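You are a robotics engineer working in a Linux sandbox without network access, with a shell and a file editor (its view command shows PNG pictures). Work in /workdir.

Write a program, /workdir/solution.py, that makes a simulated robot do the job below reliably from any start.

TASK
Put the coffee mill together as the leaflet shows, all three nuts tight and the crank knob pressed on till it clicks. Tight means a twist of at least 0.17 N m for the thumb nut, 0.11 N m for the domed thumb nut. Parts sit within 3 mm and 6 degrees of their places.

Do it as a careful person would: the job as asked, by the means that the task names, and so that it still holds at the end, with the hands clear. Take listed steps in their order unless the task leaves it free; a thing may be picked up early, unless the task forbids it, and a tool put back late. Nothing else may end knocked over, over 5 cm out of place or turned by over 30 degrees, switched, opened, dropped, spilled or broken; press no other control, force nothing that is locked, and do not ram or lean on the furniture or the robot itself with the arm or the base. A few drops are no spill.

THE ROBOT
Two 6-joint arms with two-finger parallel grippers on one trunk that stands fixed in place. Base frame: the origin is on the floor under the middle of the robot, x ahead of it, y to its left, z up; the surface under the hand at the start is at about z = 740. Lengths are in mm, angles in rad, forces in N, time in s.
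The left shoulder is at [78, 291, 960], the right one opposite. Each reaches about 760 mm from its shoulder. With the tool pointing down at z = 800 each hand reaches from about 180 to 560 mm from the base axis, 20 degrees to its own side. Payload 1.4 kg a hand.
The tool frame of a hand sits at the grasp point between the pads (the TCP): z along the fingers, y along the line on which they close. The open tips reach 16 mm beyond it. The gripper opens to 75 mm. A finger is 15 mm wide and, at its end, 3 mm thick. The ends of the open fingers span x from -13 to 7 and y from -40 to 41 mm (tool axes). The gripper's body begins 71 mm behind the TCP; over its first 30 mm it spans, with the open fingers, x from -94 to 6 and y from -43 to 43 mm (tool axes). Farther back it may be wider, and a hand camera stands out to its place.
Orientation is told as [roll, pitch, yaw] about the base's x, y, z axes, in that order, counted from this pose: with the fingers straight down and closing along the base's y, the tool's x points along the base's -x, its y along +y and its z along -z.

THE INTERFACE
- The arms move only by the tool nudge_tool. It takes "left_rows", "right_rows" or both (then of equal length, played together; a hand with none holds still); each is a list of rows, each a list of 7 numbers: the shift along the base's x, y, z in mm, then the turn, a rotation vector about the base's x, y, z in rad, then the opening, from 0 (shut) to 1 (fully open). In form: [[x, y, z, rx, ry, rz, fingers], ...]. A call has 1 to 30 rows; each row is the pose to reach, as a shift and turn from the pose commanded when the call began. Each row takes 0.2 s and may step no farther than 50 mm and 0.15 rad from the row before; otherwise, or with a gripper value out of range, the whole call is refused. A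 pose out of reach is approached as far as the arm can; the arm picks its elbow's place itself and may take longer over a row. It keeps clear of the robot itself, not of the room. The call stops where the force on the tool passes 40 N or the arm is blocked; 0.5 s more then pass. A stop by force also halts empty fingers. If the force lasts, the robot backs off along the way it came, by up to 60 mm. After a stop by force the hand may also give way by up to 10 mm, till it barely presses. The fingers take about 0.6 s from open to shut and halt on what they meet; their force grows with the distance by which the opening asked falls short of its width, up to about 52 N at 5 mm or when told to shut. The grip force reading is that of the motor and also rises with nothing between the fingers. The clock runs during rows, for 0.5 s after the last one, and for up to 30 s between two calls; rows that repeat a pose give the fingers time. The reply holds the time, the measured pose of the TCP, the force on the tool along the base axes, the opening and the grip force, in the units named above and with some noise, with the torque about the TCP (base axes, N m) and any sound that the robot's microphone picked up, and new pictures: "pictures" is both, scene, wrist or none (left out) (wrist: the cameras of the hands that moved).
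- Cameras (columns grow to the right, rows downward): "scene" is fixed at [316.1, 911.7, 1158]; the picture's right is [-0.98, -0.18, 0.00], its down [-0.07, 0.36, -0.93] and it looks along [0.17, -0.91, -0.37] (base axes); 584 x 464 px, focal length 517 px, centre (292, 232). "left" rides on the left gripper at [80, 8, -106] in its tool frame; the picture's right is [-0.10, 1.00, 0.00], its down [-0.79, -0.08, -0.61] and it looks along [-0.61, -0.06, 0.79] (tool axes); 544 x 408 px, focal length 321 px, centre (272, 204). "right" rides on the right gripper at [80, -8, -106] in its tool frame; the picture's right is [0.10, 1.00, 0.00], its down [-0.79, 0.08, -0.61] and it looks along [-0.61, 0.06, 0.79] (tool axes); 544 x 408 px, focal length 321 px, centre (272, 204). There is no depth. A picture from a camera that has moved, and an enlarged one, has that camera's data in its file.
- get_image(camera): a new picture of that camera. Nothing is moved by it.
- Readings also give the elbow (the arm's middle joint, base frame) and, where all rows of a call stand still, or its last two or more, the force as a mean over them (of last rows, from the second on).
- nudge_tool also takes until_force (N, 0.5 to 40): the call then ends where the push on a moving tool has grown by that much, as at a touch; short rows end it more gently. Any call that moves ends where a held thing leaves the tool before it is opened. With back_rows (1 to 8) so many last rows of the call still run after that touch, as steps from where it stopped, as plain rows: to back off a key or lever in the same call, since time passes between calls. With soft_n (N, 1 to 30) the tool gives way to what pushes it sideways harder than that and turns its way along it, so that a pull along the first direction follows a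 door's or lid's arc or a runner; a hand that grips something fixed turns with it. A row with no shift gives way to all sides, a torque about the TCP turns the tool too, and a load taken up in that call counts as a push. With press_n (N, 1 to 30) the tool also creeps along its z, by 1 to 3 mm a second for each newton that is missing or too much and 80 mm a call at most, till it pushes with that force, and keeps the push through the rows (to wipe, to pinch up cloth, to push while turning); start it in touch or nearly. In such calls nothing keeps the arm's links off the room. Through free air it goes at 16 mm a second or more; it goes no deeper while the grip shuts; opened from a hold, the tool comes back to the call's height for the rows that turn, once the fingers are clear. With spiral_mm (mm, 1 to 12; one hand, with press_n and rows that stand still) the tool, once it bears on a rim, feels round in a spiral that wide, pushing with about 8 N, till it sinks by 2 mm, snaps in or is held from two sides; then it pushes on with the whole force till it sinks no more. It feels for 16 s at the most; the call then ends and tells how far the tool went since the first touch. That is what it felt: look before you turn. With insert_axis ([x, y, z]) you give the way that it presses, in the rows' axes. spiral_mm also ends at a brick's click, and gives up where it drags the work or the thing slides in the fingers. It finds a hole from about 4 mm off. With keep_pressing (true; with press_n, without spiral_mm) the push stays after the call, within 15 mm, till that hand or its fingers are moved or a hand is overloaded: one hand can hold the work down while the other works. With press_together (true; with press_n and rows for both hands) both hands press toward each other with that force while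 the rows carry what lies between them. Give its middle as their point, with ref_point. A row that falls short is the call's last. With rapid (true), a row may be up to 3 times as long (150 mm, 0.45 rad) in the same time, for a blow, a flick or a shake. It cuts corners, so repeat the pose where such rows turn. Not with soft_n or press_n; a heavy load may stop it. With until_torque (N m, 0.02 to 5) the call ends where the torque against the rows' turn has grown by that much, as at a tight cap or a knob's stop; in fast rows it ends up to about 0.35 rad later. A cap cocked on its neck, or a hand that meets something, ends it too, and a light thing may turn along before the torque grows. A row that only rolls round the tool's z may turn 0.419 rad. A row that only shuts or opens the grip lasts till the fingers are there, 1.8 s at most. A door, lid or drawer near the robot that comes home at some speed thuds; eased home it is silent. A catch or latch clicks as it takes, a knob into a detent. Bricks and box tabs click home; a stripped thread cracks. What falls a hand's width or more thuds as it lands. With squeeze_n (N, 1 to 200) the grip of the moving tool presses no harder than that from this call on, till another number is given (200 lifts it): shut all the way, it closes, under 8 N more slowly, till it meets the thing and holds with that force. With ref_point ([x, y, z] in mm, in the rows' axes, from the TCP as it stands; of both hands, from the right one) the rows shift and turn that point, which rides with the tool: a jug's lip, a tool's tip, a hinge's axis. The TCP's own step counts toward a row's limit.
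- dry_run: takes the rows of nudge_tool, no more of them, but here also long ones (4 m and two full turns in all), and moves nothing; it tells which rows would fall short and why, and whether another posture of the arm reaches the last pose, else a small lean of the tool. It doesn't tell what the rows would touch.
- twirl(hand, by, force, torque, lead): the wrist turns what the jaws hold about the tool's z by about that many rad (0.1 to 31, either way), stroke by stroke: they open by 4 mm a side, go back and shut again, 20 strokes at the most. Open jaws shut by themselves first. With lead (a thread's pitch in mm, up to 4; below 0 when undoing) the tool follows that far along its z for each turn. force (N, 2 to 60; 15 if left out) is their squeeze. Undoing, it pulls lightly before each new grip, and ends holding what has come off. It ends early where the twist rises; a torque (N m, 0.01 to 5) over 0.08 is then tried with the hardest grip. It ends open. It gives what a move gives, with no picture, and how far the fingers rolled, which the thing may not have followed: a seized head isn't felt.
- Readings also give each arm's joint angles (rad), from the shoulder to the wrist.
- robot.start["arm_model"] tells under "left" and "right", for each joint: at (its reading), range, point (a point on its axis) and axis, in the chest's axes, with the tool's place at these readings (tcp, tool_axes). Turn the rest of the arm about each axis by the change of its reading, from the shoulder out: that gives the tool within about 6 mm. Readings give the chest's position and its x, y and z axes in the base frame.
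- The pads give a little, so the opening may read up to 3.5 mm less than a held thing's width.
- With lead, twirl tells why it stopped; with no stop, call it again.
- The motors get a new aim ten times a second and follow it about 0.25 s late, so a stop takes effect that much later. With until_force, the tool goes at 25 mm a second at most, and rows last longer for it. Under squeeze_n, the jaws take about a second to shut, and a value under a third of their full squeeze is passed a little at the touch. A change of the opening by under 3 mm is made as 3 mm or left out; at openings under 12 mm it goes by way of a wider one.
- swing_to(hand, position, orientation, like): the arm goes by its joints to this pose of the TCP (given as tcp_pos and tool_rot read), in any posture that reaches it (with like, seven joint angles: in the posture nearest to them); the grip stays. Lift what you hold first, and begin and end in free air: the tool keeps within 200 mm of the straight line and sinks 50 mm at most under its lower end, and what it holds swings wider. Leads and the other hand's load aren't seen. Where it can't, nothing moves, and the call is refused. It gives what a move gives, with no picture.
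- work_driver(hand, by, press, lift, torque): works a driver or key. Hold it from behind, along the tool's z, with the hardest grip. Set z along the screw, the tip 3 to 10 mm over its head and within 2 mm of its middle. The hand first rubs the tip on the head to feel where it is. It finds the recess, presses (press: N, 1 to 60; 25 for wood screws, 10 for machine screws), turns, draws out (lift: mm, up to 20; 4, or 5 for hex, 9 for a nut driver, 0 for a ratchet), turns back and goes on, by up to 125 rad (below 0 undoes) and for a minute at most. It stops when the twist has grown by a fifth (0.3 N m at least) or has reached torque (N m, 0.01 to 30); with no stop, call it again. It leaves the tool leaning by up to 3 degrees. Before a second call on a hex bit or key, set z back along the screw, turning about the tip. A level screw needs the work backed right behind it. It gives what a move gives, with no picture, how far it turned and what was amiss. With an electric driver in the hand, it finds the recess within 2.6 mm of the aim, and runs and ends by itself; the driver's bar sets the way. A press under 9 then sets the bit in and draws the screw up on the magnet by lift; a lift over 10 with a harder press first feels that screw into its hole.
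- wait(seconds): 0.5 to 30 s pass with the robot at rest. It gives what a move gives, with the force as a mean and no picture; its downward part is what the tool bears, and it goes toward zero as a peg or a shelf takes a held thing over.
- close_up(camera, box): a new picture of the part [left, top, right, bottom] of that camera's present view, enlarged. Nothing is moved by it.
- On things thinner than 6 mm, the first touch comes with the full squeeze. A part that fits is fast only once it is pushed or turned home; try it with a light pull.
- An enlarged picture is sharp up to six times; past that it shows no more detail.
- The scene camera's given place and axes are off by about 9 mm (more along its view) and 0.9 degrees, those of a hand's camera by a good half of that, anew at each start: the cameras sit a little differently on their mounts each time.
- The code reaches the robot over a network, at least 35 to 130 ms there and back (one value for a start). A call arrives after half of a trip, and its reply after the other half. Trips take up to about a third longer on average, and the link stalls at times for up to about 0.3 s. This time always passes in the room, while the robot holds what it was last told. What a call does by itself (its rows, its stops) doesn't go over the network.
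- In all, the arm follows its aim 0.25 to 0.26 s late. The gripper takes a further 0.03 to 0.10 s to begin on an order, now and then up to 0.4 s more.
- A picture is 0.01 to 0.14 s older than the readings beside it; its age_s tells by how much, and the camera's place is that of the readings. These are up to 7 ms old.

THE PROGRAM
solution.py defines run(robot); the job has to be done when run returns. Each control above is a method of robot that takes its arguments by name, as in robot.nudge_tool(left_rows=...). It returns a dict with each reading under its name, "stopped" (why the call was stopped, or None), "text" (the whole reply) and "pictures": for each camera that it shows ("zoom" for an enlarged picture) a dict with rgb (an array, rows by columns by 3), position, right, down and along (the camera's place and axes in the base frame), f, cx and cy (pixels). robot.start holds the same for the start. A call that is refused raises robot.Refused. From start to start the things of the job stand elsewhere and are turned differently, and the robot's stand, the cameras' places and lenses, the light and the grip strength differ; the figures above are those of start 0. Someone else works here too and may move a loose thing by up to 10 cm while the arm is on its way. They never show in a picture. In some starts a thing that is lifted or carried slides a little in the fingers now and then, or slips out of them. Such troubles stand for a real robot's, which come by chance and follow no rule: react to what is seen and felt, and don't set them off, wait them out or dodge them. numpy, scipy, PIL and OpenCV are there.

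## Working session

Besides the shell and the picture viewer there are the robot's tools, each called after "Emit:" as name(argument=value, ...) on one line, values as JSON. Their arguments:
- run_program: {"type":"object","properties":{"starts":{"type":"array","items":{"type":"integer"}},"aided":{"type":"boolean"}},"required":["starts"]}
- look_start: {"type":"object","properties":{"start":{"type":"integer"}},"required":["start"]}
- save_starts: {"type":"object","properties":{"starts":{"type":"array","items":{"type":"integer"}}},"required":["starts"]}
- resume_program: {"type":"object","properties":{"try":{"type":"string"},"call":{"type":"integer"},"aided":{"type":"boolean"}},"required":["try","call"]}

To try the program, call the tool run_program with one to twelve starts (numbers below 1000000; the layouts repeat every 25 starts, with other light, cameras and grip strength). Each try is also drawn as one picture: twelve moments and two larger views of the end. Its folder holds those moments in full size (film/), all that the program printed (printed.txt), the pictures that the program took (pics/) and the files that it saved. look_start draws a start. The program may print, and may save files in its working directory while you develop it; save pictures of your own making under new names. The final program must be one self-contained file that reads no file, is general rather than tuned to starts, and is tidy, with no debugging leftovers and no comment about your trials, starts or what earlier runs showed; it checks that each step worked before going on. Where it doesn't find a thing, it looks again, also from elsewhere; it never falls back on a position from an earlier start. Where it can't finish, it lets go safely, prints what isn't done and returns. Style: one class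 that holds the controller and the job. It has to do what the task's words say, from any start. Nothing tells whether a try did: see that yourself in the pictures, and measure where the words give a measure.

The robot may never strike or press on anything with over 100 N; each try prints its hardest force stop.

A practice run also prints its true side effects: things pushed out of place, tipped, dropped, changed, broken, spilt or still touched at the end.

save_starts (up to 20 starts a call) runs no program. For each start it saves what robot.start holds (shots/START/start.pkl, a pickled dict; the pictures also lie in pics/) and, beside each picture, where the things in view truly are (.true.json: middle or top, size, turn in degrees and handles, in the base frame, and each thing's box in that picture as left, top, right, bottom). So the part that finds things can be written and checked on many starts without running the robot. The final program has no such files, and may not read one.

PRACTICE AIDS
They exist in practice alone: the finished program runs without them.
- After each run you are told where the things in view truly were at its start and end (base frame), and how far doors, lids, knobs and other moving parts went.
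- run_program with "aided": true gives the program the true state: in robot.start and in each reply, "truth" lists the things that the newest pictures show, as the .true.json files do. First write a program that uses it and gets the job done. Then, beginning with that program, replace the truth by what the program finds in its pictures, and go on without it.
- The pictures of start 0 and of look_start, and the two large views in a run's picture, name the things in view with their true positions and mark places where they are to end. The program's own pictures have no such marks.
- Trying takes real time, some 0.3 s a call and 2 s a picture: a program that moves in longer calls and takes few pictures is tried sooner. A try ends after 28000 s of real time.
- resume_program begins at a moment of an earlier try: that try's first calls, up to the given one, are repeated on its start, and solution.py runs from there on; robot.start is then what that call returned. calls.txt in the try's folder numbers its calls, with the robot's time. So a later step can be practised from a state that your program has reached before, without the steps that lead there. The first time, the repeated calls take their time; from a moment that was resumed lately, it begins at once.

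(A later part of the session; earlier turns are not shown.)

View /tmp/m.png

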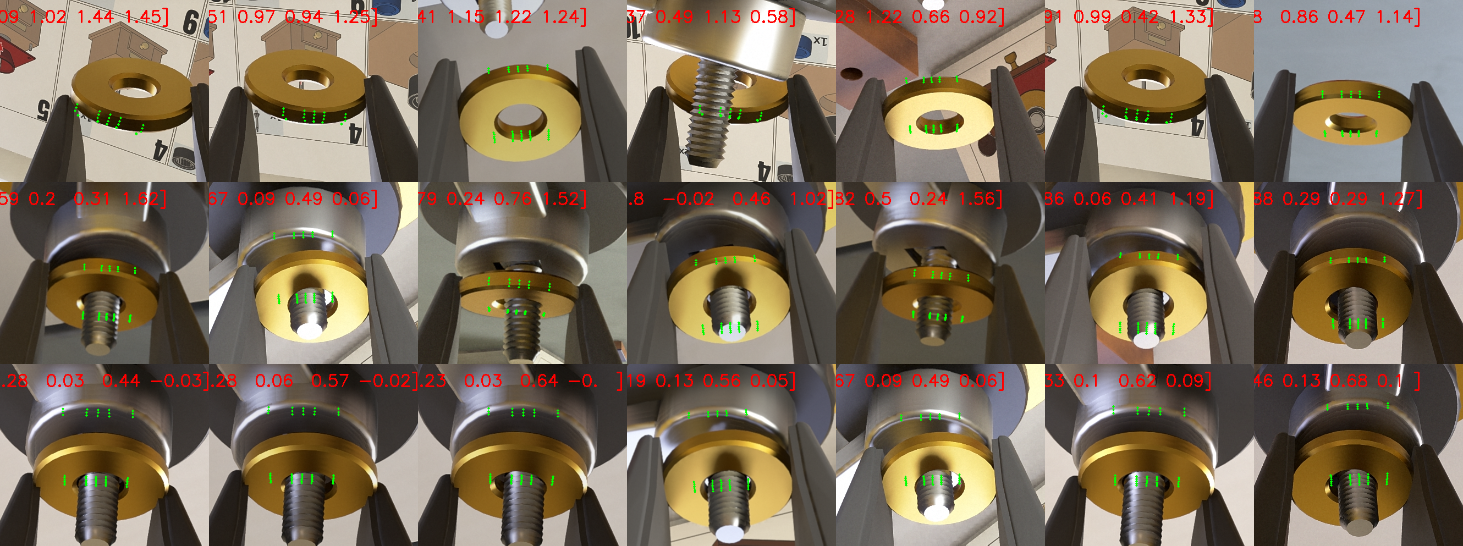

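```bash
cd /workdir && wc -l src/*.py && cat src/c_wfind.py
```

```text
   276 src/a_geom.py
   166 src/b_arm.py
   227 src/c_vis.py
   183 src/c_wfind.py
   153 src/c_xgrip.py
   220 src/d_core.py
   135 src/dev.py
   129 src/e_plan.py
   306 src/f_find.py
   425 src/g_carry.py
   402 src/h_fit.py
    99 src/i_job.py
  2721 total


# ---------------------------------------------------------------- searching the table

CELL = 2.0
WHOLE_TABLE = np.array([(130.0, -420.0), (790.0, 560.0)])
# Colours against the table's, as logarithms of red / green, blue / green and green: mean and spread.
RED = ((1.05, -0.17, -1.5), (0.3, 0.25, 0.8))
BRASS = ((0.25, -1.1, -0.6), (0.17, 0.4, 0.7))
BLUE = ((-0.42, 0.58, -1.2), (0.25, 0.22, 0.7))
BLACK = ((0.0, 0.03, -1.4), (0.07, 0.14, 0.45))
STEEL = ((0.0, 0.0, -0.3), (0.07, 0.14, 0.7))
WOOD = ((0.36, -0.35, -1.2), (0.16, 0.35, 0.7))
DARK_WOOD = ((0.19, -0.08, -1.1), (0.08, 0.16, 0.4))
# For each kind of thing: its colour, into how many like sectors it divides as seen from above
# (0 if it is round), and the score from which it counts as found.
LOOKS = {'lid': (BRASS, 0, 1.2), 'hopper': (RED, 4, 1.1), 'case': (WOOD, 4, 0.8), 'rack': (WOOD, 2, 0.7),
         'drawer': (WOOD, 1, 1.1), 'block': (WOOD, 1, 0.9), 'ring': (BLACK, 0, 1.2), 'wheel': (BLACK, 0, 1.2),
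         'knob': (DARK_WOOD, 0, 1.1), 'nut': (BRASS, 0, 1.0), 'bush': (BLUE, 0, 1.2), 'crank': (STEEL, 1, 1.0),
         'dome': (STEEL, 0, 1.1), 'washer': (BRASS, 0, 1.2)}
# How far a close look may correct a thing's pose, where that differs from the rule: shifts and turns.
DOUBTS = {'case': (6, 6, 3, 0.02, 0.02, 0.03), 'spindle': (4, 4, 2, 0.008, 0.008, 0.05),
          'crank': (4, 4, 2, 0.015, 0.03, 0.08)}
STANDING, LYING = (6, 6, 1.5, 0.01, 0.01, 0.05), (3, 3, 3, 0.12, 0.06, 0.001)
HIDDEN_CASE = 4, 4, 1.5, 0.002, 0.002, 0.0005
ON_THE_BLOCK = {'spindle': shift(z=8), 'washer': shift(0, -52, 33)}
# Places to look from: bearing and distance from the arm's foot, the hand's yaw and pitch, its opening.
VIEWPOINTS = {'left': [(30, 320, -90, 0, 40), (30, 260, -60, 30, 20), (0, 410, -95, 0, 0), (-15, 320, 90, 0, 0),
                       (-30, 320, -30, 0, 0), (-60, 260, 60, 30, 0)],
              'right': [(0, 320, 60, 15, 40), (30, 320, -90, 0, 20), (60, 320, -60, 30, 0), (45, 320, 80, 0, 0),
                        (25, 410, 70, 10, 0), (10, 320, 30, 20, 0)]}


def uncovered(view, blockers):
    """A mask of the pixels that neither the robot nor the (shape, pose) pairs cover."""
    ground = on_level(view, np.dstack(np.meshgrid(*[np.arange(2, size - 2) for size in view.size])), TABLE)
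    mask = np.pad(~behind_platform(ground, view.camera[:3, 3]), 2).astype(np.uint8)
    pieces = [carry(view.tool, hull.corners) for hull in view.hulls[:-1]]
    for piece in pieces + [carry(pose, piece) for shape, pose in blockers for piece in shape.pieces]:
        piece = piece[carry(inverse(view.camera), piece)[:, 2] > 10]
        if len(piece):
            cv2.fillConvexPoly(mask, cv2.convexHull(project(view, piece).astype(np.int32)), 0)
    return cv2.erode(mask, np.ones((5, 5), np.uint8)).astype(np.float32)


def level_grid(area, z, cell):
    return np.dstack(np.broadcast_arrays(*np.meshgrid(*[np.arange(*span, cell) for span in area.T]), z))


def tints(view):
    """The picture's colours against the table's, which is the commonest light grey on its level."""
    logs = np.log(view.rgb.astype(np.float32) + 4)
    pixels = project(view, level_grid(WHOLE_TABLE, TABLE, 8))
    seen = sample(logs, pixels)[sample(uncovered(view, ()), pixels) > 0.5]
    grey = seen[np.ptp(seen, axis=1) < 0.3]
    if len(grey) > 20:
        logs -= np.median(grey[grey[:, 1] > np.percentile(grey[:, 1], 95) - 0.35], axis=0)
    return np.dstack([logs[..., 0] - logs[..., 1], logs[..., 2] - logs[..., 1], logs[..., 1]])


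def colour_match(view, colour):
    """How well each pixel fits a colour; steel is as grey as the table, and is told by its glints."""
    if view.tints is None:
        view.tints = tints(view)
    match = 1 / (1 + (((view.tints - np.float32(colour[0])) / np.float32(colour[1])) ** 2 @ np.float32([0.25] * 3)) ** 2)
    if colour is STEEL:
        light = cv2.GaussianBlur(view.tints[..., 2], (0, 0), 0.8)
        contrast = cv2.morphologyEx(light, cv2.MORPH_GRADIENT, np.ones((5, 5), np.uint8))
        match *= np.clip(contrast / 0.25 - 0.4, 0, 1)
    return match


@functools.lru_cache(maxsize=None)
def top_pattern(kind):
    """What a thing shows from above, height by height: level edges, its bulk and the moat round it."""
    def some(points, count):
        return points[np.random.default_rng(0).permutation(len(points))[:count]]
    shape = SHAPES[kind]
    points, directions = shape_edges(shape, None, max(2.0, shape.reach / 9))
    keep = (np.abs(directions[:, 2]) < 0.01) & (points[:, 2] > 2)
    keep &= ~behind_shape(shape, np.eye(4), points, shape.middle + (0, 0, 1e5))
    points, directions, levels = points[keep], directions[keep], []
    while len(points) > 0.15 * keep.sum():
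        z = max(np.unique(points[:, 2]), key=lambda z: (np.abs(points[:, 2] - z) < 1).sum())
        here = np.abs(points[:, 2] - z) < 1
        grid = level_grid(np.array([shape.low[:2] - 16, shape.high[:2] + 16]), z - 1.5, 1.5).reshape(-1, 3)
        bulk = np.any([inside(solid, grid, -1) for solid in shape.solids], axis=0)
        gap = cKDTree(shape.skin[:, :2]).query(grid[:, :2])[0]
        levels.append(Record(z=z, edge=points[here], normals=directions[here][:, [1, 0, 2]] * (-1, 1, 0),
                             bulk=some(grid[bulk], 24), moat=some(grid[(gap > 10) & (gap < 16)], 24)))
        points, directions = points[~here], directions[~here]
    return levels


def plan_layer(views, masks, matches, area, z):
    """The views' mean on a level grid, in three planes: two for edge directions, one for the colour."""
    grid = level_grid(area, z, CELL).astype(np.float32)
    total, weights = 0, 0.35
    for view, mask, match in zip(views, masks, matches):
        local = cv2.transform(grid, inverse(view.camera)[:3])
        depth = np.maximum(local[..., 2], 1)
        pixels = np.dstack([local[..., i] / depth * float(view.f) + float(view.centre[i]) for i in (0, 1)])
        weight = sample(mask, pixels) * np.minimum(1, (350 / depth) ** 2)
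        field = edge_field(sample(view.image, pixels), 0.6)
        total = total + weight * np.array([field[..., 0], field[..., 1], sample(match, pixels)])
        weights = weights + weight
    return total / weights


def pattern_scores(levels, layers, pose, reach):
    """How well the pattern, turned about the pose's origin, fits at each cell that is `reach` from the rim."""
    rows, columns = np.array(layers[0].shape[1:]) - 2 * reach
    scores = np.zeros((rows, columns), np.float32)
    edge_count = sum(len(level.edge) for level in levels)
    for level, layer in zip(levels, layers):
        directions = doubled(level.normals @ pose[:3, :3].T) / edge_count
        share = len(level.edge) / edge_count / 24
        for plane, points, weights in ((0, level.edge, directions[:, 0]), (1, level.edge, directions[:, 1]),
                                       (2, level.bulk, 0.6 * share), (2, level.moat, -0.5 * share)):
            cells = np.round(carry(pose, points)[:, :2] / CELL).astype(int) + reach
            for (i, j), weight in zip(cells, np.broadcast_to(weights, len(cells))):
                cv2.scaleAdd(layer[plane, j:j + rows, i:i + columns], weight, scores, scores)
    return scores


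def vote(views, kind, blockers=(), area=WHOLE_TABLE, z=TABLE, count=3):
    """The likeliest places of a thing that stands upright with its middle in the area: (score, pose) pairs."""
    shape, levels, (colour, sectors, _) = SHAPES[kind], top_pattern(kind), LOOKS[kind]
    radius = np.linalg.norm((shape.skin - shape.middle)[:, :2], axis=1).max()
    reach = int((radius + 18) / CELL)
    masks, matches = [uncovered(view, blockers) for view in views], [colour_match(view, colour) for view in views]
    wider = area + np.array([[-reach], [reach]]) * CELL
    layers = [plan_layer(views, masks, matches, wider, z + level.z) for level in levels]
    poses = [turn(2, yaw) @ shift(*-shape.middle[:2])
             for yaw in (np.arange(0, 2 * math.pi / sectors, 6 / radius) if sectors else [0.0])]
    scores = np.array([pattern_scores(levels, layers, pose, reach) for pose in poses])
    best, found = scores.max(0), []
    for _ in range(count):
        _, score, _, (i, j) = cv2.minMaxLoc(best)
        found.append((score, shift(*area[0] + CELL * np.array([i, j]), z) @ poses[scores[:, j, i].argmax()]))
        cv2.circle(best, (i, j), int(radius / CELL) + 3, -1, -1)
    return found


def opening_seen(views, pose, blockers):
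    """Above zero if the views show the case's dark opening in its front, below zero if they show plain wood there."""
    points = carry(pose, [(x, -66, z) for x in (-20, 0, 20, -46, 46) for z in (25, 35, 44)])
    middle, marks = np.arange(len(points)) < 9, []
    for view in views:
        eye = carry(inverse(pose), view.camera[:3, 3]) - (0, -66, 30)
        seen = in_sight(view, points, blockers)
        if -eye[1] > 0.3 * length(eye) and min(seen[middle].sum(), seen[~middle].sum()) > 2:
            light = np.log(sample(view.rgb, project(view, points)[None])[0, :, 1] + 4.0)
            marks.append(np.clip(light[seen & ~middle].mean() - light[seen & middle].mean() - 0.35, -0.35, 0.6))
    return sum(marks) / (len(marks) + 0.5)


def holes_seen(views, pose, blockers):
    """Above zero if the views show the hopper's holes at the corners where the pose has them, else below zero."""
    patch, marks = level_grid(np.array([(-7, -7), (7.1, 7.1)]), 3.5, 1), []
    for view, (x, y) in itertools.product(views, STUDS):
        for sign in (1, -1):
            points = carry(pose, patch + (x, sign * y, 0))
            if in_sight(view, points[2::5, 2::5].reshape(-1, 3), [(SHAPES['hopper'], pose), *blockers]).all():
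                colours = sample(view.image, project(view, points))
                contrast = np.linalg.norm(cv2.blur(colours, (2, 2)) - np.median(colours, (0, 1)), axis=2)[3:-3, 3:-3].max()
                marks.append(sign * min(contrast / 22 - 1, 1))
    return sum(marks) / (len(marks) + 0.5)


def peg_seen(view, washer):
    """How much more brass shows before the washer's hole than behind it, where a peg in the hole hides it."""
    toward = (view.camera - washer)[:3, 3] * (1, 1, 0)
    points = washer[:3, 3] + (0, 0, 3) + np.outer([5.5, 7, 8.5, -4.5, -5.5, -6.5], toward / length(toward))
    _, green, blue = np.log(sample(cv2.blur(view.rgb, (5, 5)), project(view, points)[None])[0] + 4.0).T
    return (green - blue)[:3].mean() - (green - blue)[3:].mean()


def look_alikes(kind, pose):
    """The poses that a view from above hardly tells from this one."""
    middle, sectors = shift(*SHAPES[kind].middle), LOOKS[kind][1]
    return [pose @ middle @ turn(2, yaw) @ inverse(middle)
            for yaw in np.linspace(0, 2 * math.pi, max(sectors, 2) if sectors else 1, endpoint=False)]
```

```bash
cd /workdir && cat src/h_fit.py
```

```text
    # ------------------------------------------------------------ the drawer

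    def put_drawer_in(self):
        """Rest a corner on the sill, lead it in and against the jamb, straighten the drawer, and push it on loosely."""
        case, drawer, seat = self.things['case'], self.things['drawer'], FITTINGS['drawer'].seat
        self.dock_case()
        arm, _ = self.fetch(drawer)

        def at(depth, aside=0.0, yaw=0.0, height=-1.5):
            return self.holding(arm, case.pose @ seat @ drawer_at(depth, aside, yaw, height))

        self.travel(arm, at(0, height=45))
        for side in (1, -1, 1):
            self.sight_held(arm)
            self.locate(arm, case)
            arm.retreat = at(-4, height=8)
            self.go(arm, at(7.5, -3 * side, 7 * side, 9), 6)
            for depth, aside, yaw, height in ((7.5, -3, 7, -1.5), (14.5, -3, 7, -1.5), (14.5, 3, 7, -1.5),
                                              (15.5, 2.5, 0, -1.5), (42, 0, 0, 0)):
                self.go(arm, at(depth, aside * side, yaw * side, height), 2, touching=True)
            self.locate(arm, case, 30)
            arm.retreat = at(-4, height=8)
            depth = self.offset(arm, case.pose @ seat @ DRAWER_START)[1]
            if depth > 27:
                self.bear(arm, 0.0)
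                self.go(arm, at(depth, height=-4), 4, opening=arm.grip.width + 8, touching=True, rest=3)
                self.go(arm, at(depth + 25, height=1), 3, touching=True)
                self.go(arm, at((DRAWER_END - DRAWER_START)[1, 3] + 8, height=2), 3, touching=True)
                self.go(arm, at((DRAWER_END - DRAWER_START)[1, 3], height=2), 3, touching=True)
                self.let_go(arm, case.pose @ seat @ DRAWER_END, case)
                self.sight_drawer(arm)
                return
            self.withdraw(arm)
        self.lose(case)
        raise Setback('the drawer does not go into the case')

    def sight_drawer(self, arm):
        """See where the case is, and how far the drawer stands out of it."""
        case, drawer, seat = self.things['case'], self.things['drawer'], FITTINGS['drawer'].seat
        pose = self.sight(arm, case, 30)
        if pose is not None:
            self.put(case, pose)
        pose = self.sight_among(arm, drawer, [case.pose @ seat @ drawn_out(gap) for gap in range(0, 81, 4)],
                                (1, 3, 1, 0.02, 0.005, 0.015))
        if pose is not None:
            self.put(drawer, case.pose @ seat @ drawn_out(max(0.0, -(inverse(case.pose @ seat) @ pose)[1, 3])), case)
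        self.locate(arm, case, 30)
        return self.drawer_gap()

    def drawer_gap(self):
        drawer = self.things['drawer']
        return (FITTINGS['drawer'].seat - drawer.seat)[1, 3] if drawer.host else 0.0

    def push_for(self, home, start, cloud):
        """The arm and the pose of its fingers that best push the drawer from `start` to its home, or None."""
        ways = [[place @ shift(*DRAWER_KNOB) @ pose for place in (raised(home @ start @ shift(y=-12), 45),
                                                                  home @ start @ shift(y=-12), home)]
                for pose in DRAWER_PUSHES]
        for arm in self.arms:
            index = self.easiest(arm, ways, 0, cloud)
            if index is not None:
                return arm, DRAWER_PUSHES[index]

    def shut_drawer(self):
        """Push the drawer home by its knob, unless it shows shut."""
        case, drawer, seat = self.things['case'], self.things['drawer'], FITTINGS['drawer'].seat
        gap = self.drawer_gap()
        push = self.push_for(upright(case.pose) @ seat, shift(y=-gap), self.cloud(drawer))
        if push is None:
            self.look_down(case, DRAWER_VIEWS)
            if self.sight_drawer(self.arms[0]) < DRAWER_SHUT:
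                return
            raise DeadEnd('neither hand can push the drawer')
        arm, pose = push

        def at(gap):
            return shift(*carry(case.pose @ seat, carry(drawn_out(gap), DRAWER_KNOB))) @ turn(2, yaw_of(case.pose)) @ pose

        self.park(self.other(arm))
        self.travel(arm, raised(at(gap + 12), 45), 0)
        for pushes in range(3):
            gap = self.sight_drawer(arm)
            if gap < (DRAWER_SHUT if pushes else DRAWER_SHUT / 2):
                return
            self.travel(arm, raised(at(gap + 12), 40))
            arm.retreat = raised(at(gap + 12), 45)
            self.go(arm, at(gap + 12), 6)
            self.follow(arm, [raised(at(out), 1) for out in np.arange(gap + 10, -8, -2.5)], touching=True, rest=2)
            self.put(drawer, case.pose @ seat, case)
            self.go(arm, at(12), 4)
            arm.retreat = raised(at(12), 45)
            self.withdraw(arm)
        raise Setback('the drawer does not shut')

    # ------------------------------------------------------------ setting a part on its seat

    def sight_mill(self, arm, thing):
        """The pose of the case or of a fitted part, as close looks from the case upward show it."""
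        if thing.host is None:
            self.locate(arm, thing)
            return thing.pose
        base = self.sight_mill(arm, thing.host)
        if thing.kind == 'crank':
            pose = self.sight_crank(arm, base)
            if pose is None:
                raise Setback('the crank does not show')
            return pose
        pose = self.sight(arm, thing, 5)
        if pose is None:
            return thing.pose
        if not self.things['crank'].host:
            self.put(thing, thing.host.pose @ standing(*thing.seat[:3, 3], yaw_of(inverse(thing.host.pose) @ pose)), thing.host)
        return pose

    def sight_crank(self, arm, spindle):
        """The crank's pose, or None: see how it has swung, with the spindle, and how it droops."""
        crank = self.things['crank']
        hub, droop = spindle @ shift(*crank.seat[:3, 3]), turn(1, (4.5 if self.things['dome'].done else 9) * DEG)
        for sweep in (np.arange(-18, 19, 3), np.arange(21, 340, 3)):
            pose = self.sight_among(arm, crank, [hub @ turn(2, yaw_of(crank.seat) + angle * DEG) @ droop for angle in sweep],
                                    (1.5, 1.5, 1.5, 0.03, 0.02, 0.04))
            if pose is not None:
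                self.put(crank.host, crank.host.pose @ turn(2, yaw_of(pose) - yaw_of(crank.pose)), crank.host.host)
                self.put(crank, crank.host.pose @ standing(*crank.seat[:3, 3], yaw_of(crank.seat))
                         @ turn(1, np.clip(-pose[2, 0], 0, 0.18)), crank.host)
                return pose

    def look_down(self, thing, views):
        """Bring the empty left hand over the mill, to the best of the poses in the thing's frame."""
        left, right = self.arms
        index = self.easiest(left, [[upright(thing.pose) @ view] for view in views], 70, self.cloud())
        self.park(right)
        self.travel(left, upright(thing.pose) @ views[index or 0], 70)

    def offset(self, arm, pose):
        """Where the held thing is, in the frame of a pose."""
        return (inverse(pose) @ self.hand(arm) @ arm.grasp)[:3, 3]

    def slide_on(self, arm, mouth, way, tilt):
        """Set the held part tilted on its peg, slide it till the hole catches, and stand it up; tells if it sank."""
        def at(height, along, share=1.0):
            lean = Rotation.from_rotvec(np.cross(way, (0, 0, tilt * share))).as_matrix()
            return self.holding(arm, mouth @ placed(way * along + (0, 0, height), lean))

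        self.go(arm, at(10, -5), 6)
        self.go(arm, at(3, -3), 3)
        for above, height in ((3, -2), (-2, -4), (-4, -6)):
            self.follow(arm, [at((above + height) / 2, -3), at(height, -3)], touching=True)
            top = self.offset(arm, mouth)[2]
            if top > height + 1.2:
                break
        for near, far in ((-3, 5), (5, 10), (10, 15)):
            self.follow(arm, [at(height, along) for along in np.linspace(near, far, 6)[1:]], touching=True)
            place = self.offset(arm, mouth)
            if place @ way > 0.5 or place[2] < top - 1.5:
                break
        caught = place @ way + 3
        self.follow(arm, [at(height - 2 * share, far + (caught - far) * share, 1 - share)
                          for share in np.linspace(0, 1, 8)[1:]], touching=True)
        self.follow(arm, [at(height - 2 - 2 * share, caught - 4 * share, 0) for share in (1 / 3, 2 / 3, 1)],
                    touching=True)
        return self.offset(arm, mouth)[2] < np.clip(top, -1.5, 1) - 2.5

    def enter(self, arm, mouth, trial):
        """Start the held part on its host, if need be by sliding it on; tells whether that may have worked."""
        tilt = FITTINGS[arm.held.name].tilt or (10 * DEG if trial and arm.held.kind != 'spindle' else 0)
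        way = np.r_[STUDS[0][1], -STUDS[0][0], 0] if arm.held.kind == 'hopper' else inverse(arm.grasp)[:3, 1] * (1, 1, 0)
        mouth = mouth @ shift(*np.cross(way, (0, 0, SIDESTEPS[trial])) / length(way))
        cloud = self.cloud(arm.held)
        for sign in ((1, -1), (-1, 1))[trial % 2] if tilt else ():
            way = sign * way / length(way)
            leaning = mouth @ placed((0, 0, 0), Rotation.from_rotvec(np.cross(way, (0, 0, tilt))).as_matrix())
            if all(self.clearance(arm, self.holding(arm, raised(leaning, height)), arm.opening, cloud) > 2
                   for height in (0, 10)):
                return self.slide_on(arm, mouth, way, tilt)
            way = sign * way
        self.go(arm, self.holding(arm, mouth @ shift(z=4)), 4)
        return True

    def lower(self, arm, goal, twist):
        """Lower the held part to the goal, circling and twisting it where it sticks; tells if it got there."""
        def height():
            return self.offset(arm, goal)[2]

        before = math.inf
        while 2 < height() < before - 2:
            before = height()
            aim = max(-2, before - 9)
            self.go(arm, self.holding(arm, goal @ shift(z=aim)), 3, touching=True)
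            for radius in (2, 3.5):
                if height() > max(aim + 3.5, 2):
                    press = min(aim + 3, height() - 4)
                    self.follow(arm, [self.holding(arm, goal @ standing(
                        radius * math.cos(angle), radius * math.sin(angle), press, twist * math.sin(0.62 * angle)))
                        for angle in np.arange(12) * 1.12] + [self.holding(arm, goal @ shift(z=press))], touching=True)
        place = self.offset(arm, goal)
        return place[2] < (9 if arm.held.kind == 'spindle' else 3.5) and length(place[:2]) < 4.5

    def threaded(self, arm, trial):
        """Whether the lowered part shows round its peg, and has not gone beside it or up between the fingers."""
        thing = arm.held
        if thing.kind == 'knob':
            crank = self.sight_crank(arm, self.things['spindle'].pose)
            if crank is not None and length((crank_end(crank) - thing.pose)[:2, 3]) > 8 + self.setbacks:
                return False
        if thing.kind in ('ring', 'spindle', 'hopper') or trial == 0 and thing.kind != 'washer':
            return True
        view = self.look_at(arm, thing, 6)
        fit = view and self.match(view, thing, 4, (2, 2, 2, 0.04, 0.04, 0.04))
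        return (fit and fit.support > 0.45 and length((fit.pose - thing.pose)[:3, 3]) < 5
                and (thing.kind != 'washer' or peg_seen(view, fit.pose) > 0.7 * 0.8 ** self.setbacks))

    def caught(self, arm):
        """Whether the held nut has started on its thread: then it does not follow a light pull."""
        start = self.hand(arm)
        self.go(arm, raised(start, 9), 3, touching=True, rest=2)
        if self.hand(arm)[2, 3] > start[2, 3] + 3.5:
            return False
        self.go(arm, start, 3, touching=True)
        return True

    def fit(self, thing):
        """Fetch a part, set it on its seat, and see that it is there."""
        rule = FITTINGS[thing.name]
        host = self.things[rule.host]
        seat = inverse(FITTINGS[rule.host].seat) @ rule.seat
        if thing.kind == 'hopper':
            self.look_down(host, CASE_VIEWS)
            self.locate(self.arms[0], host)
        arm, spin = self.fetch(thing)
        self.travel(arm, self.holding(arm, host.pose @ seat @ standing(0, 0, rule.over + HOVER, spin)))
        way_out = self.hand(arm)
        if rule.over > rule.mouth:
            self.go(arm, raised(way_out, rule.mouth - rule.over), 10)
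        for trial in range(len(SIDESTEPS) if thing.name in ON_THE_BLOCK else 6):
            arm.retreat = way_out
            self.sight_held(arm)
            goal = self.aimed(arm, self.sight_mill(arm, host) @ seat @ turn(2, spin))
            arm.retreat = self.holding(arm, goal @ shift(z=rule.mouth + HOVER))
            twist = {'crank': 0.1 + 0.1 * trial, 'hopper': 0.015}.get(thing.kind, 0.0)
            if (self.enter(arm, goal @ shift(z=rule.mouth), trial) and self.lower(arm, goal @ shift(z=rule.rest), twist)
                    and self.threaded(arm, trial) or rule.torque and self.caught(arm)):
                break
            self.withdraw(arm)
        else:
            arm.retreat = way_out
            raise Setback(f'the {thing.name} does not go on')
        thing.turned, thing.fitted = 0.0, True
        settled = shift(z=rule.rest) if rule.torque else turn(1, 8 * DEG) if thing.kind == 'crank' else np.eye(4)
        self.let_go(arm, host.pose @ seat @ settled, host, max(45, rule.over + HOVER - rule.rest))
        self.confirm(arm, thing)

    def rise(self, arm, thing):
        """How far above its supposed place a part shows on the mill; None if it does not show."""
        base = self.sight_mill(arm, thing.host)
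        place = base @ thing.seat
        pose = self.sight(arm, thing, 4)
        if pose is None or length((pose - place)[:3, 3]) > 4.5:
            pose = self.sight_among(arm, thing, [raised(place, z) for z in np.arange(-6, FITTINGS[thing.name].mouth + 4, 3)],
                                    (1.5, 1.5, 2, 0.05, 0.05, 0.05))
        if pose is None and thing.kind == 'crank':
            pose = self.sight_crank(arm, base)
        return None if pose is None else (pose - place)[2, 3]

    def confirm(self, arm, thing):
        """See that a part sits on the mill; one that has stuck on the way down will be fitted anew."""
        rise = self.rise(arm, thing)
        if rise is None or rise > 4.5:
            self.look_down(thing, PART_VIEWS)
            rise = self.rise(self.arms[0], thing)
        if rise is None:
            self.lose(thing)
            raise Setback(f'the {thing.name} does not show on the mill')
        if rise > 4.5:
            thing.done, thing.fitted = False, thing.turned > 0
            self.put(thing, raised(thing.pose, 0 if thing.fitted else rise), thing.host)
            raise Setback(f'the {thing.name} sits too high')

    # ------------------------------------------------------------ the nuts

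    def free_arc(self, arm, pose, opening, cloud):
        """The widest range of yaws through which the open fingers can turn at a pose, to leave it upward at its end."""
        def free(yaw, height):
            hand = pose @ pinch(0, height, yaw)
            return (self.solve(arm, hand)[1] > 0.04 + 0.06 * self.caution
                    and self.clearance(arm, hand, opening, cloud) > 1 + 2 * self.caution)

        yaws = math.atan2(*(pose - arm.foot)[1::-1, 3]) + np.arange(-2.2, 2.2, 0.05)
        runs = [list(run) for good, run in itertools.groupby(yaws, lambda yaw: free(yaw, 3) and free(yaw, 12)) if good]
        low, high = max([(run[0], yaw) for run in runs for yaw in run if free(yaw, 35)], key=np.ptp, default=(0, 0))
        if high - low < 0.3 + 0.25 * self.caution:
            raise DeadEnd('the hand has no room to turn')
        return low, high

    def tighten(self, thing):
        """Screw a nut tight with the left hand; for the domed one, the right hand keeps the crank from turning."""
        (left, right), rule, grip = self.arms, FITTINGS[thing.name], GRIPS[thing.kind]
        opening, seat = grip.width + 12, inverse(FITTINGS[rule.host].seat) @ rule.seat
        if thing.kind == 'dome':
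            self.take_crank(CRANK_CAGES, 50)
            self.grip(right, 31)
        else:
            self.park(right)
        axis = thing.host.pose @ seat
        low, high = self.free_arc(left, standing(*carry(axis, (0, 0, grip.tip))), opening,
                                  np.r_[self.cloud(thing), self.partner_cloud(left)])
        self.travel(left, raised(self.on_nut(thing, axis, high), 28), opening)
        axis = self.sight_mill(left, thing.host) @ seat
        try:
            self.arrive(left, self.on_nut(thing, axis, high))
            self.run_down(left, thing, axis, low, high)
        finally:
            left.retreat = raised(self.hand(left), 28)
        self.put(thing, thing.host.pose @ seat, thing.host)
        self.withdraw(left)
        if thing.kind == 'dome':
            self.grip(right, 50)
            self.withdraw(right)
        self.confirm(left, thing)

    def on_nut(self, thing, axis, yaw):
        """The hand's pose on a nut, which sinks as it is turned."""
        height = GRIPS[thing.kind].tip + FITTINGS[thing.name].rest * max(0, 1 - thing.turned / THREAD_TURNS)
        return standing(*carry(axis, (0, 0, height))) @ pinch(0, 0, yaw)

    def run_down(self, arm, thing, axis, low, high):
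        """Run a nut down its thread by strokes between two yaws, and draw it tight with the hardest grip."""
        def arc(start, end, press=0.0):
            return [raised(self.on_nut(thing, axis, yaw), -press)
                    for yaw in np.linspace(start, end, 2 + int(abs(end - start) / 0.25))[1:]]

        width, opening, torque = GRIPS[thing.kind].width, arm.asked, FITTINGS[thing.name].torque
        seated, limit = False, max(thing.turned + 2, THREAD_TURNS + 1.5)
        while not thing.done:
            hard = seated or thing.turned > limit
            self.grip(arm, 0, squeeze_n=200 if hard else 30)
            if not self.grips(arm, width):
                raise Setback(f'the {thing.name} is not between the fingers')
            yaw, end, enough = high, max(low, high - 0.7) if hard else low, torque if hard else 0.18
            while yaw > end and (yaw == high or arm.twist < enough):
                step = min(yaw - end, 0.04 if hard else max(0.6, (THREAD_TURNS - 0.8 - thing.turned) * 2 * math.pi))
                self.follow(arm, arc(yaw, yaw - step, 1.2), touching=True, rest=3 if hard else 2, rapid=True)
                yaw, thing.turned = yaw - step - 1e-9, thing.turned + step / (2 * math.pi)
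            seated, thing.done = arm.twist > 0.18, hard and arm.twist >= enough
            self.grip(arm, opening)
            if hard and not seated and thing.turned > limit:
                raise Setback(f'the {thing.name} does not draw tight')
            self.follow(arm, arc(yaw, high), rapid=True)

    # ------------------------------------------------------------ the crank and its knob

    def take_crank(self, poses, opening, swing=0.0):
        """Bring the right hand's open fingers round the crank's end from the side, so that they can swing it."""
        arm, crank = self.arms[1], self.things['crank']
        ends = [crank_end(crank.pose @ turn(2, angle)) for angle in (0, swing)]
        index = self.easiest(arm, [[end @ pose @ shift(z=back) for end in ends for back in (0, -50)] for pose in poses],
                             opening, np.r_[self.cloud(crank), self.partner_cloud(arm)])
        if index is None:
            raise DeadEnd('the right hand cannot reach the crank')
        self.travel(arm, ends[0] @ poses[index] @ shift(z=-50), opening)
        goal = crank_end(self.sight_mill(arm, crank)) @ poses[index]
        arm.retreat = goal @ shift(z=-50)
        self.go(arm, goal @ shift(z=-30), 8)
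        self.go(arm, goal, 5)

    def ease_crank(self, swing):
        """Swing the pinched crank, raise it and the spindle upright, and let it sink gently on to its bearing."""
        arm, crank = self.arms[1], self.things['crank']
        hub, hand = standing(*crank.pose[:3, 3]), self.hand(arm)
        shares = np.linspace(0, 1, 5 + int(abs(swing) / 0.04))[1:]
        swings = [hub @ turn(2, swing * share) @ inverse(hub) for share in shares]
        lift = upright(crank.pose)[:3, :3] @ (-4, 0, 9)
        self.follow(arm, [move @ shift(*lift * share) @ hand for move, share in zip(swings, shares)], touching=True)
        arm.retreat = raised(swings[-1] @ arm.retreat, 4)
        self.put(crank.host, swings[-1] @ crank.host.pose, crank.host.host)
        for opening in (45, 49, 53, 58, 70):
            self.grip(arm, opening)
        self.withdraw(arm)

    def press_knob(self):
        """Squeeze the knob and the crank together till they click, and point the crank as the leaflet shows."""
        left, right = self.arms
        case, crank, knob = (self.things[name] for name in ('case', 'crank', 'knob'))
        for _ in range(4):
            self.look_down(crank, CRANK_VIEWS)
            self.sight_mill(left, crank)
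            error = wrapped(yaw_of(case.pose) - yaw_of(crank.pose))
            crank.done = abs(error) < 3 * DEG
            if knob.done and crank.done:
                return
            swing = np.clip(error, -0.35, 0.35) * 0.7 ** self.setbacks
            self.park(left)
            self.take_crank(KNOB_PINCHES, 70, swing)
            for squeeze in (15, 25, 35, 200):
                knob.done |= 'snap' in (self.grip(right, 0, squeeze_n=squeeze).get('heard') or '')
                if knob.done:
                    break
            if right.opening < 30:
                raise Setback('the knob is not on the crank')
            self.ease_crank(swing)
        raise Setback('the crank does not stay pointed' if knob.done else 'the knob does not click')
```

```bash
cd /workdir && cat tools/peg3.py; cat tools/ed.py; cat tools/b.sh; cat exp/full.py
```

```text
import pickle
exec(open('/workdir/src/a_geom.py').read()+open('/workdir/src/b_arm.py').read()+open('/workdir/src/c_vis.py').read()+open('/workdir/src/c_wfind.py').read())
np.set_printoptions(precision=2,suppress=True,linewidth=190)
def new(view,washer,im):
    facing=standing(*washer[:3,3],math.atan2(*(view.camera-washer)[1::-1,3])); out=[]
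    for line in ([(x,2.8) for x in np.linspace(-7,-4.5,6)],[(9.6,z) for z in (1,1.5,2)]):
        px=project(view,carry(facing,[[(x,y,z) for x,z in line] for y in (-4.7,-1.5,0,1.5,4.7)]))
        for p in px.reshape(-1,2): cv2.circle(im,(int(p[0]),int(p[1])),2,(0,255,0),-1)
        logs=np.log(sample(cv2.blur(view.rgb,(3,3)),px)+4.0)
        out+=[min(np.linalg.norm(logs[1:4]-logs[side],axis=2).mean() for side in (0,4)),(logs[1:4,:,1]-logs[1:4,:,2]).mean()]
    return out
R=[];I=[]
for d,k,lab,rgb,cam,f,c,pose in pickle.load(open('viz/pegdata.pkl','rb')):
    v=Record(rgb=rgb,camera=cam,f=f,centre=c); im=rgb[...,::-1].copy(); R.append((lab,*new(v,pose,im))); cv2.putText(im,f'{lab} '+str(np.array(R[-1][1:])),(5,40),0,1,(0,0,255),2); I.append(cv2.resize(im[:330,90:470],None,fx=.55,fy=.55))
R=np.array(R)
for lab in(1,0):
    a=R[R[:,0]==lab]; print(lab); [print(np.sort(a[:,i])) for i in (1,3,4)]
sel=[i for i in np.argsort(-R[:,1]) if R[i,0]==0][:7]+[i for i in np.argsort(R[:,1]) if R[i,0]==1][:7]+[i for i in np.argsort(R[:,4]) if R[i,0]==1][:7]
cv2.imwrite('/tmp/m.png',np.vstack([np.hstack([I[i] for i in sel[j:j+7]]) for j in (0,7,14)]))
def sub(fn,a,b,c=1):
    fn='/workdir/src/'+fn; s=open(fn).read(); assert a in s,(fn,a); open(fn,'w').write(s.replace(a,b,c))
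def span(fn,a,b,new):
    fn='/workdir/src/'+fn; s=open(fn).read(); i=s.index(a); j=s.index(b,i) if b else len(s); open(fn,'w').write(s[:i]+new+s[j:])
#!/bin/bash
# b.sh extra.py : dev build
cd /workdir; cat src/[a-z]_*.py src/dev.py "$@" > solution.py
def run(robot):
    s=Dev(robot)
    try: s.build()
    except Exception: s.log('CRASH',traceback.format_exc()); print(traceback.format_exc()[-600:])
    s.log('END',f'cpu {time.process_time()-s.cpu:.0f}'); s.scene(s.things['case'].pose[:3,3]+(0,0,110),130); s.log(*[n+s.tr(n) for n in s.truth])
```

```bash
cd /workdir && python tools/peg3.py; cat src/i_job.py
```

```text
1
[0.59 0.67 0.79 0.8  0.82 0.86 0.88 0.94 0.95 0.97 0.99 1.09 1.12 1.12 1.14 1.15 1.19 1.2  1.2  1.23 1.23 1.23 1.28 1.28 1.33 1.35 1.37 1.38 1.46 1.46 1.67 1.69 1.87 2.03 2.05 2.07 2.1
 2.13 2.45]
[0.16 0.17 0.24 0.24 0.27 0.27 0.29 0.31 0.32 0.4  0.4  0.41 0.43 0.44 0.46 0.46 0.47 0.49 0.5  0.5  0.54 0.55 0.56 0.57 0.59 0.62 0.62 0.64 0.65 0.68 0.69 0.69 0.76 0.76 0.79 0.81 0.84
 0.89 0.91]
[-0.03 -0.02 -0.    0.05  0.06  0.09  0.1   0.92  1.02  1.04  1.19  1.2   1.22  1.24  1.26  1.26  1.27  1.27  1.28  1.31  1.32  1.33  1.34  1.34  1.35  1.35  1.36  1.42  1.44  1.45  1.47
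  1.47  1.5   1.52  1.55  1.55  1.56  1.58  1.62]
0
[0.01 0.01 0.01 0.01 0.01 0.01 0.02 0.03 0.03 0.03 0.03 0.04 0.04 0.05 0.06 0.07 0.09 0.1  0.1  0.1  0.1  0.1  0.1  0.11 0.12 0.12 0.13 0.15 0.16 0.22 0.22 0.32 0.34 0.46 0.51 0.61 0.72
 0.8  0.91 1.28 1.37 1.41 1.51 2.09]
[0.18 0.21 0.21 0.22 0.22 0.23 0.23 0.24 0.27 0.3  0.33 0.37 0.38 0.42 0.46 0.47 0.47 0.52 0.54 0.6  0.65 0.66 0.67 0.7  0.72 0.72 0.74 0.74 0.76 0.77 0.78 0.78 0.79 0.79 0.8  0.8  0.81
 0.94 0.99 1.   1.06 1.13 1.22 1.44]
[0.1  0.31 0.37 0.58 0.92 1.14 1.21 1.22 1.24 1.24 1.24 1.24 1.25 1.26 1.27 1.28 1.29 1.29 1.29 1.3  1.3  1.31 1.32 1.32 1.32 1.33 1.33 1.33 1.33 1.34 1.38 1.39 1.45 1.45 1.48 1.49 1.51
 1.51 1.53 1.53 1.54 1.58 1.63 1.67]

    # ------------------------------------------------------------ the job

    def recover(self):
        """Get both hands empty and into free air."""
        for arm in self.arms:
            if arm.held:
                self.grip(arm, 0, squeeze_n=200)
                if not self.grips(arm, arm.grip.width):
                    self.lose(arm.held)
                    arm.held, arm.weight = None, 0.0
            elif arm.retreat is not None and arm.asked < arm.opening + 1:
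                self.grip(arm, arm.opening + 14)
            self.withdraw(arm)
            if arm.held:
                self.put_back(arm)

    def attempt(self, thing, step):
        """Do a step of the job; after a setback, tidy up, find what has got lost, and try again."""
        self.caution = 1.0
        for self.setbacks in range(14):
            self.shyness *= 0.6 if self.setbacks else 0
            try:
                self.recover()
                if self.disturbed or thing.lost:
                    self.search()
                for part in self.loose():
                    if fallen(part.pose):
                        self.stand_up(part)
                return step(thing)
            except (Setback, ValueError) as setback:
                print(f'{thing.name}: {setback}')
                self.caution *= 0.5 if isinstance(setback, DeadEnd) else 1
        raise Setback(f'the {thing.name} could not be dealt with')

    def finish_drawer(self, drawer):
        if drawer.host is None:
            self.put_drawer_in()
        self.shut_drawer()
        drawer.done = True

    def finish_case(self, case):
        before = case.pose
        self.settle_case()
        if self.setbacks or not self.same_place(before, case.pose):
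            self.shut_drawer()
        case.done = True

    def finish_part(self, thing):
        rule = FITTINGS[thing.name]
        if thing.fitted:
            self.look_down(thing, PART_VIEWS)
            self.confirm(self.arms[0], thing)
        else:
            self.fit(thing)
        if rule.torque:
            self.tighten(thing)
        elif thing.kind == 'knob':
            self.press_knob()
        thing.done = True

    def build(self):
        try:
            self.survey()
            self.attempt(self.things['drawer'], self.finish_drawer)
            self.attempt(self.things['case'], self.finish_case)
            for thing in self.parts()[2:]:
                self.attempt(thing, self.finish_part)
        except Exception as trouble:
            print(f'Giving up: {trouble}.')
        self.tidy_up()
        left = [name for name in FITTINGS if name not in self.things or not self.things[name].done]
        print('Not done: ' + ', '.join(left) + '.' if left else 'The coffee mill is put together.')

    def abandon(self, arm):
        """Lower what the hand holds straight down till it bears on something, and leave it there."""
        height = (self.hand(arm) @ arm.grasp)[2, 3] - TABLE
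        with contextlib.suppress(Setback):
            self.go(arm, raised(self.hand(arm), -height), 5, touching=True, until_force=18)
        self.let_go(arm, self.hand(arm) @ arm.grasp)

    def tidy_up(self):
        """Leave both hands empty and clear of the work."""
        for self.setbacks in range(4):
            self.shyness, self.caution = 0.0, 0.5 ** self.setbacks
            try:
                for arm in self.arms:
                    if arm.held and self.setbacks > 1:
                        self.abandon(arm)
                self.recover()
                for arm in self.arms:
                    self.park(arm)
                return
            except Setback as setback:
                print(f'tidying up: {setback}')


def run(robot):
    MillBuilder(robot).build()
```

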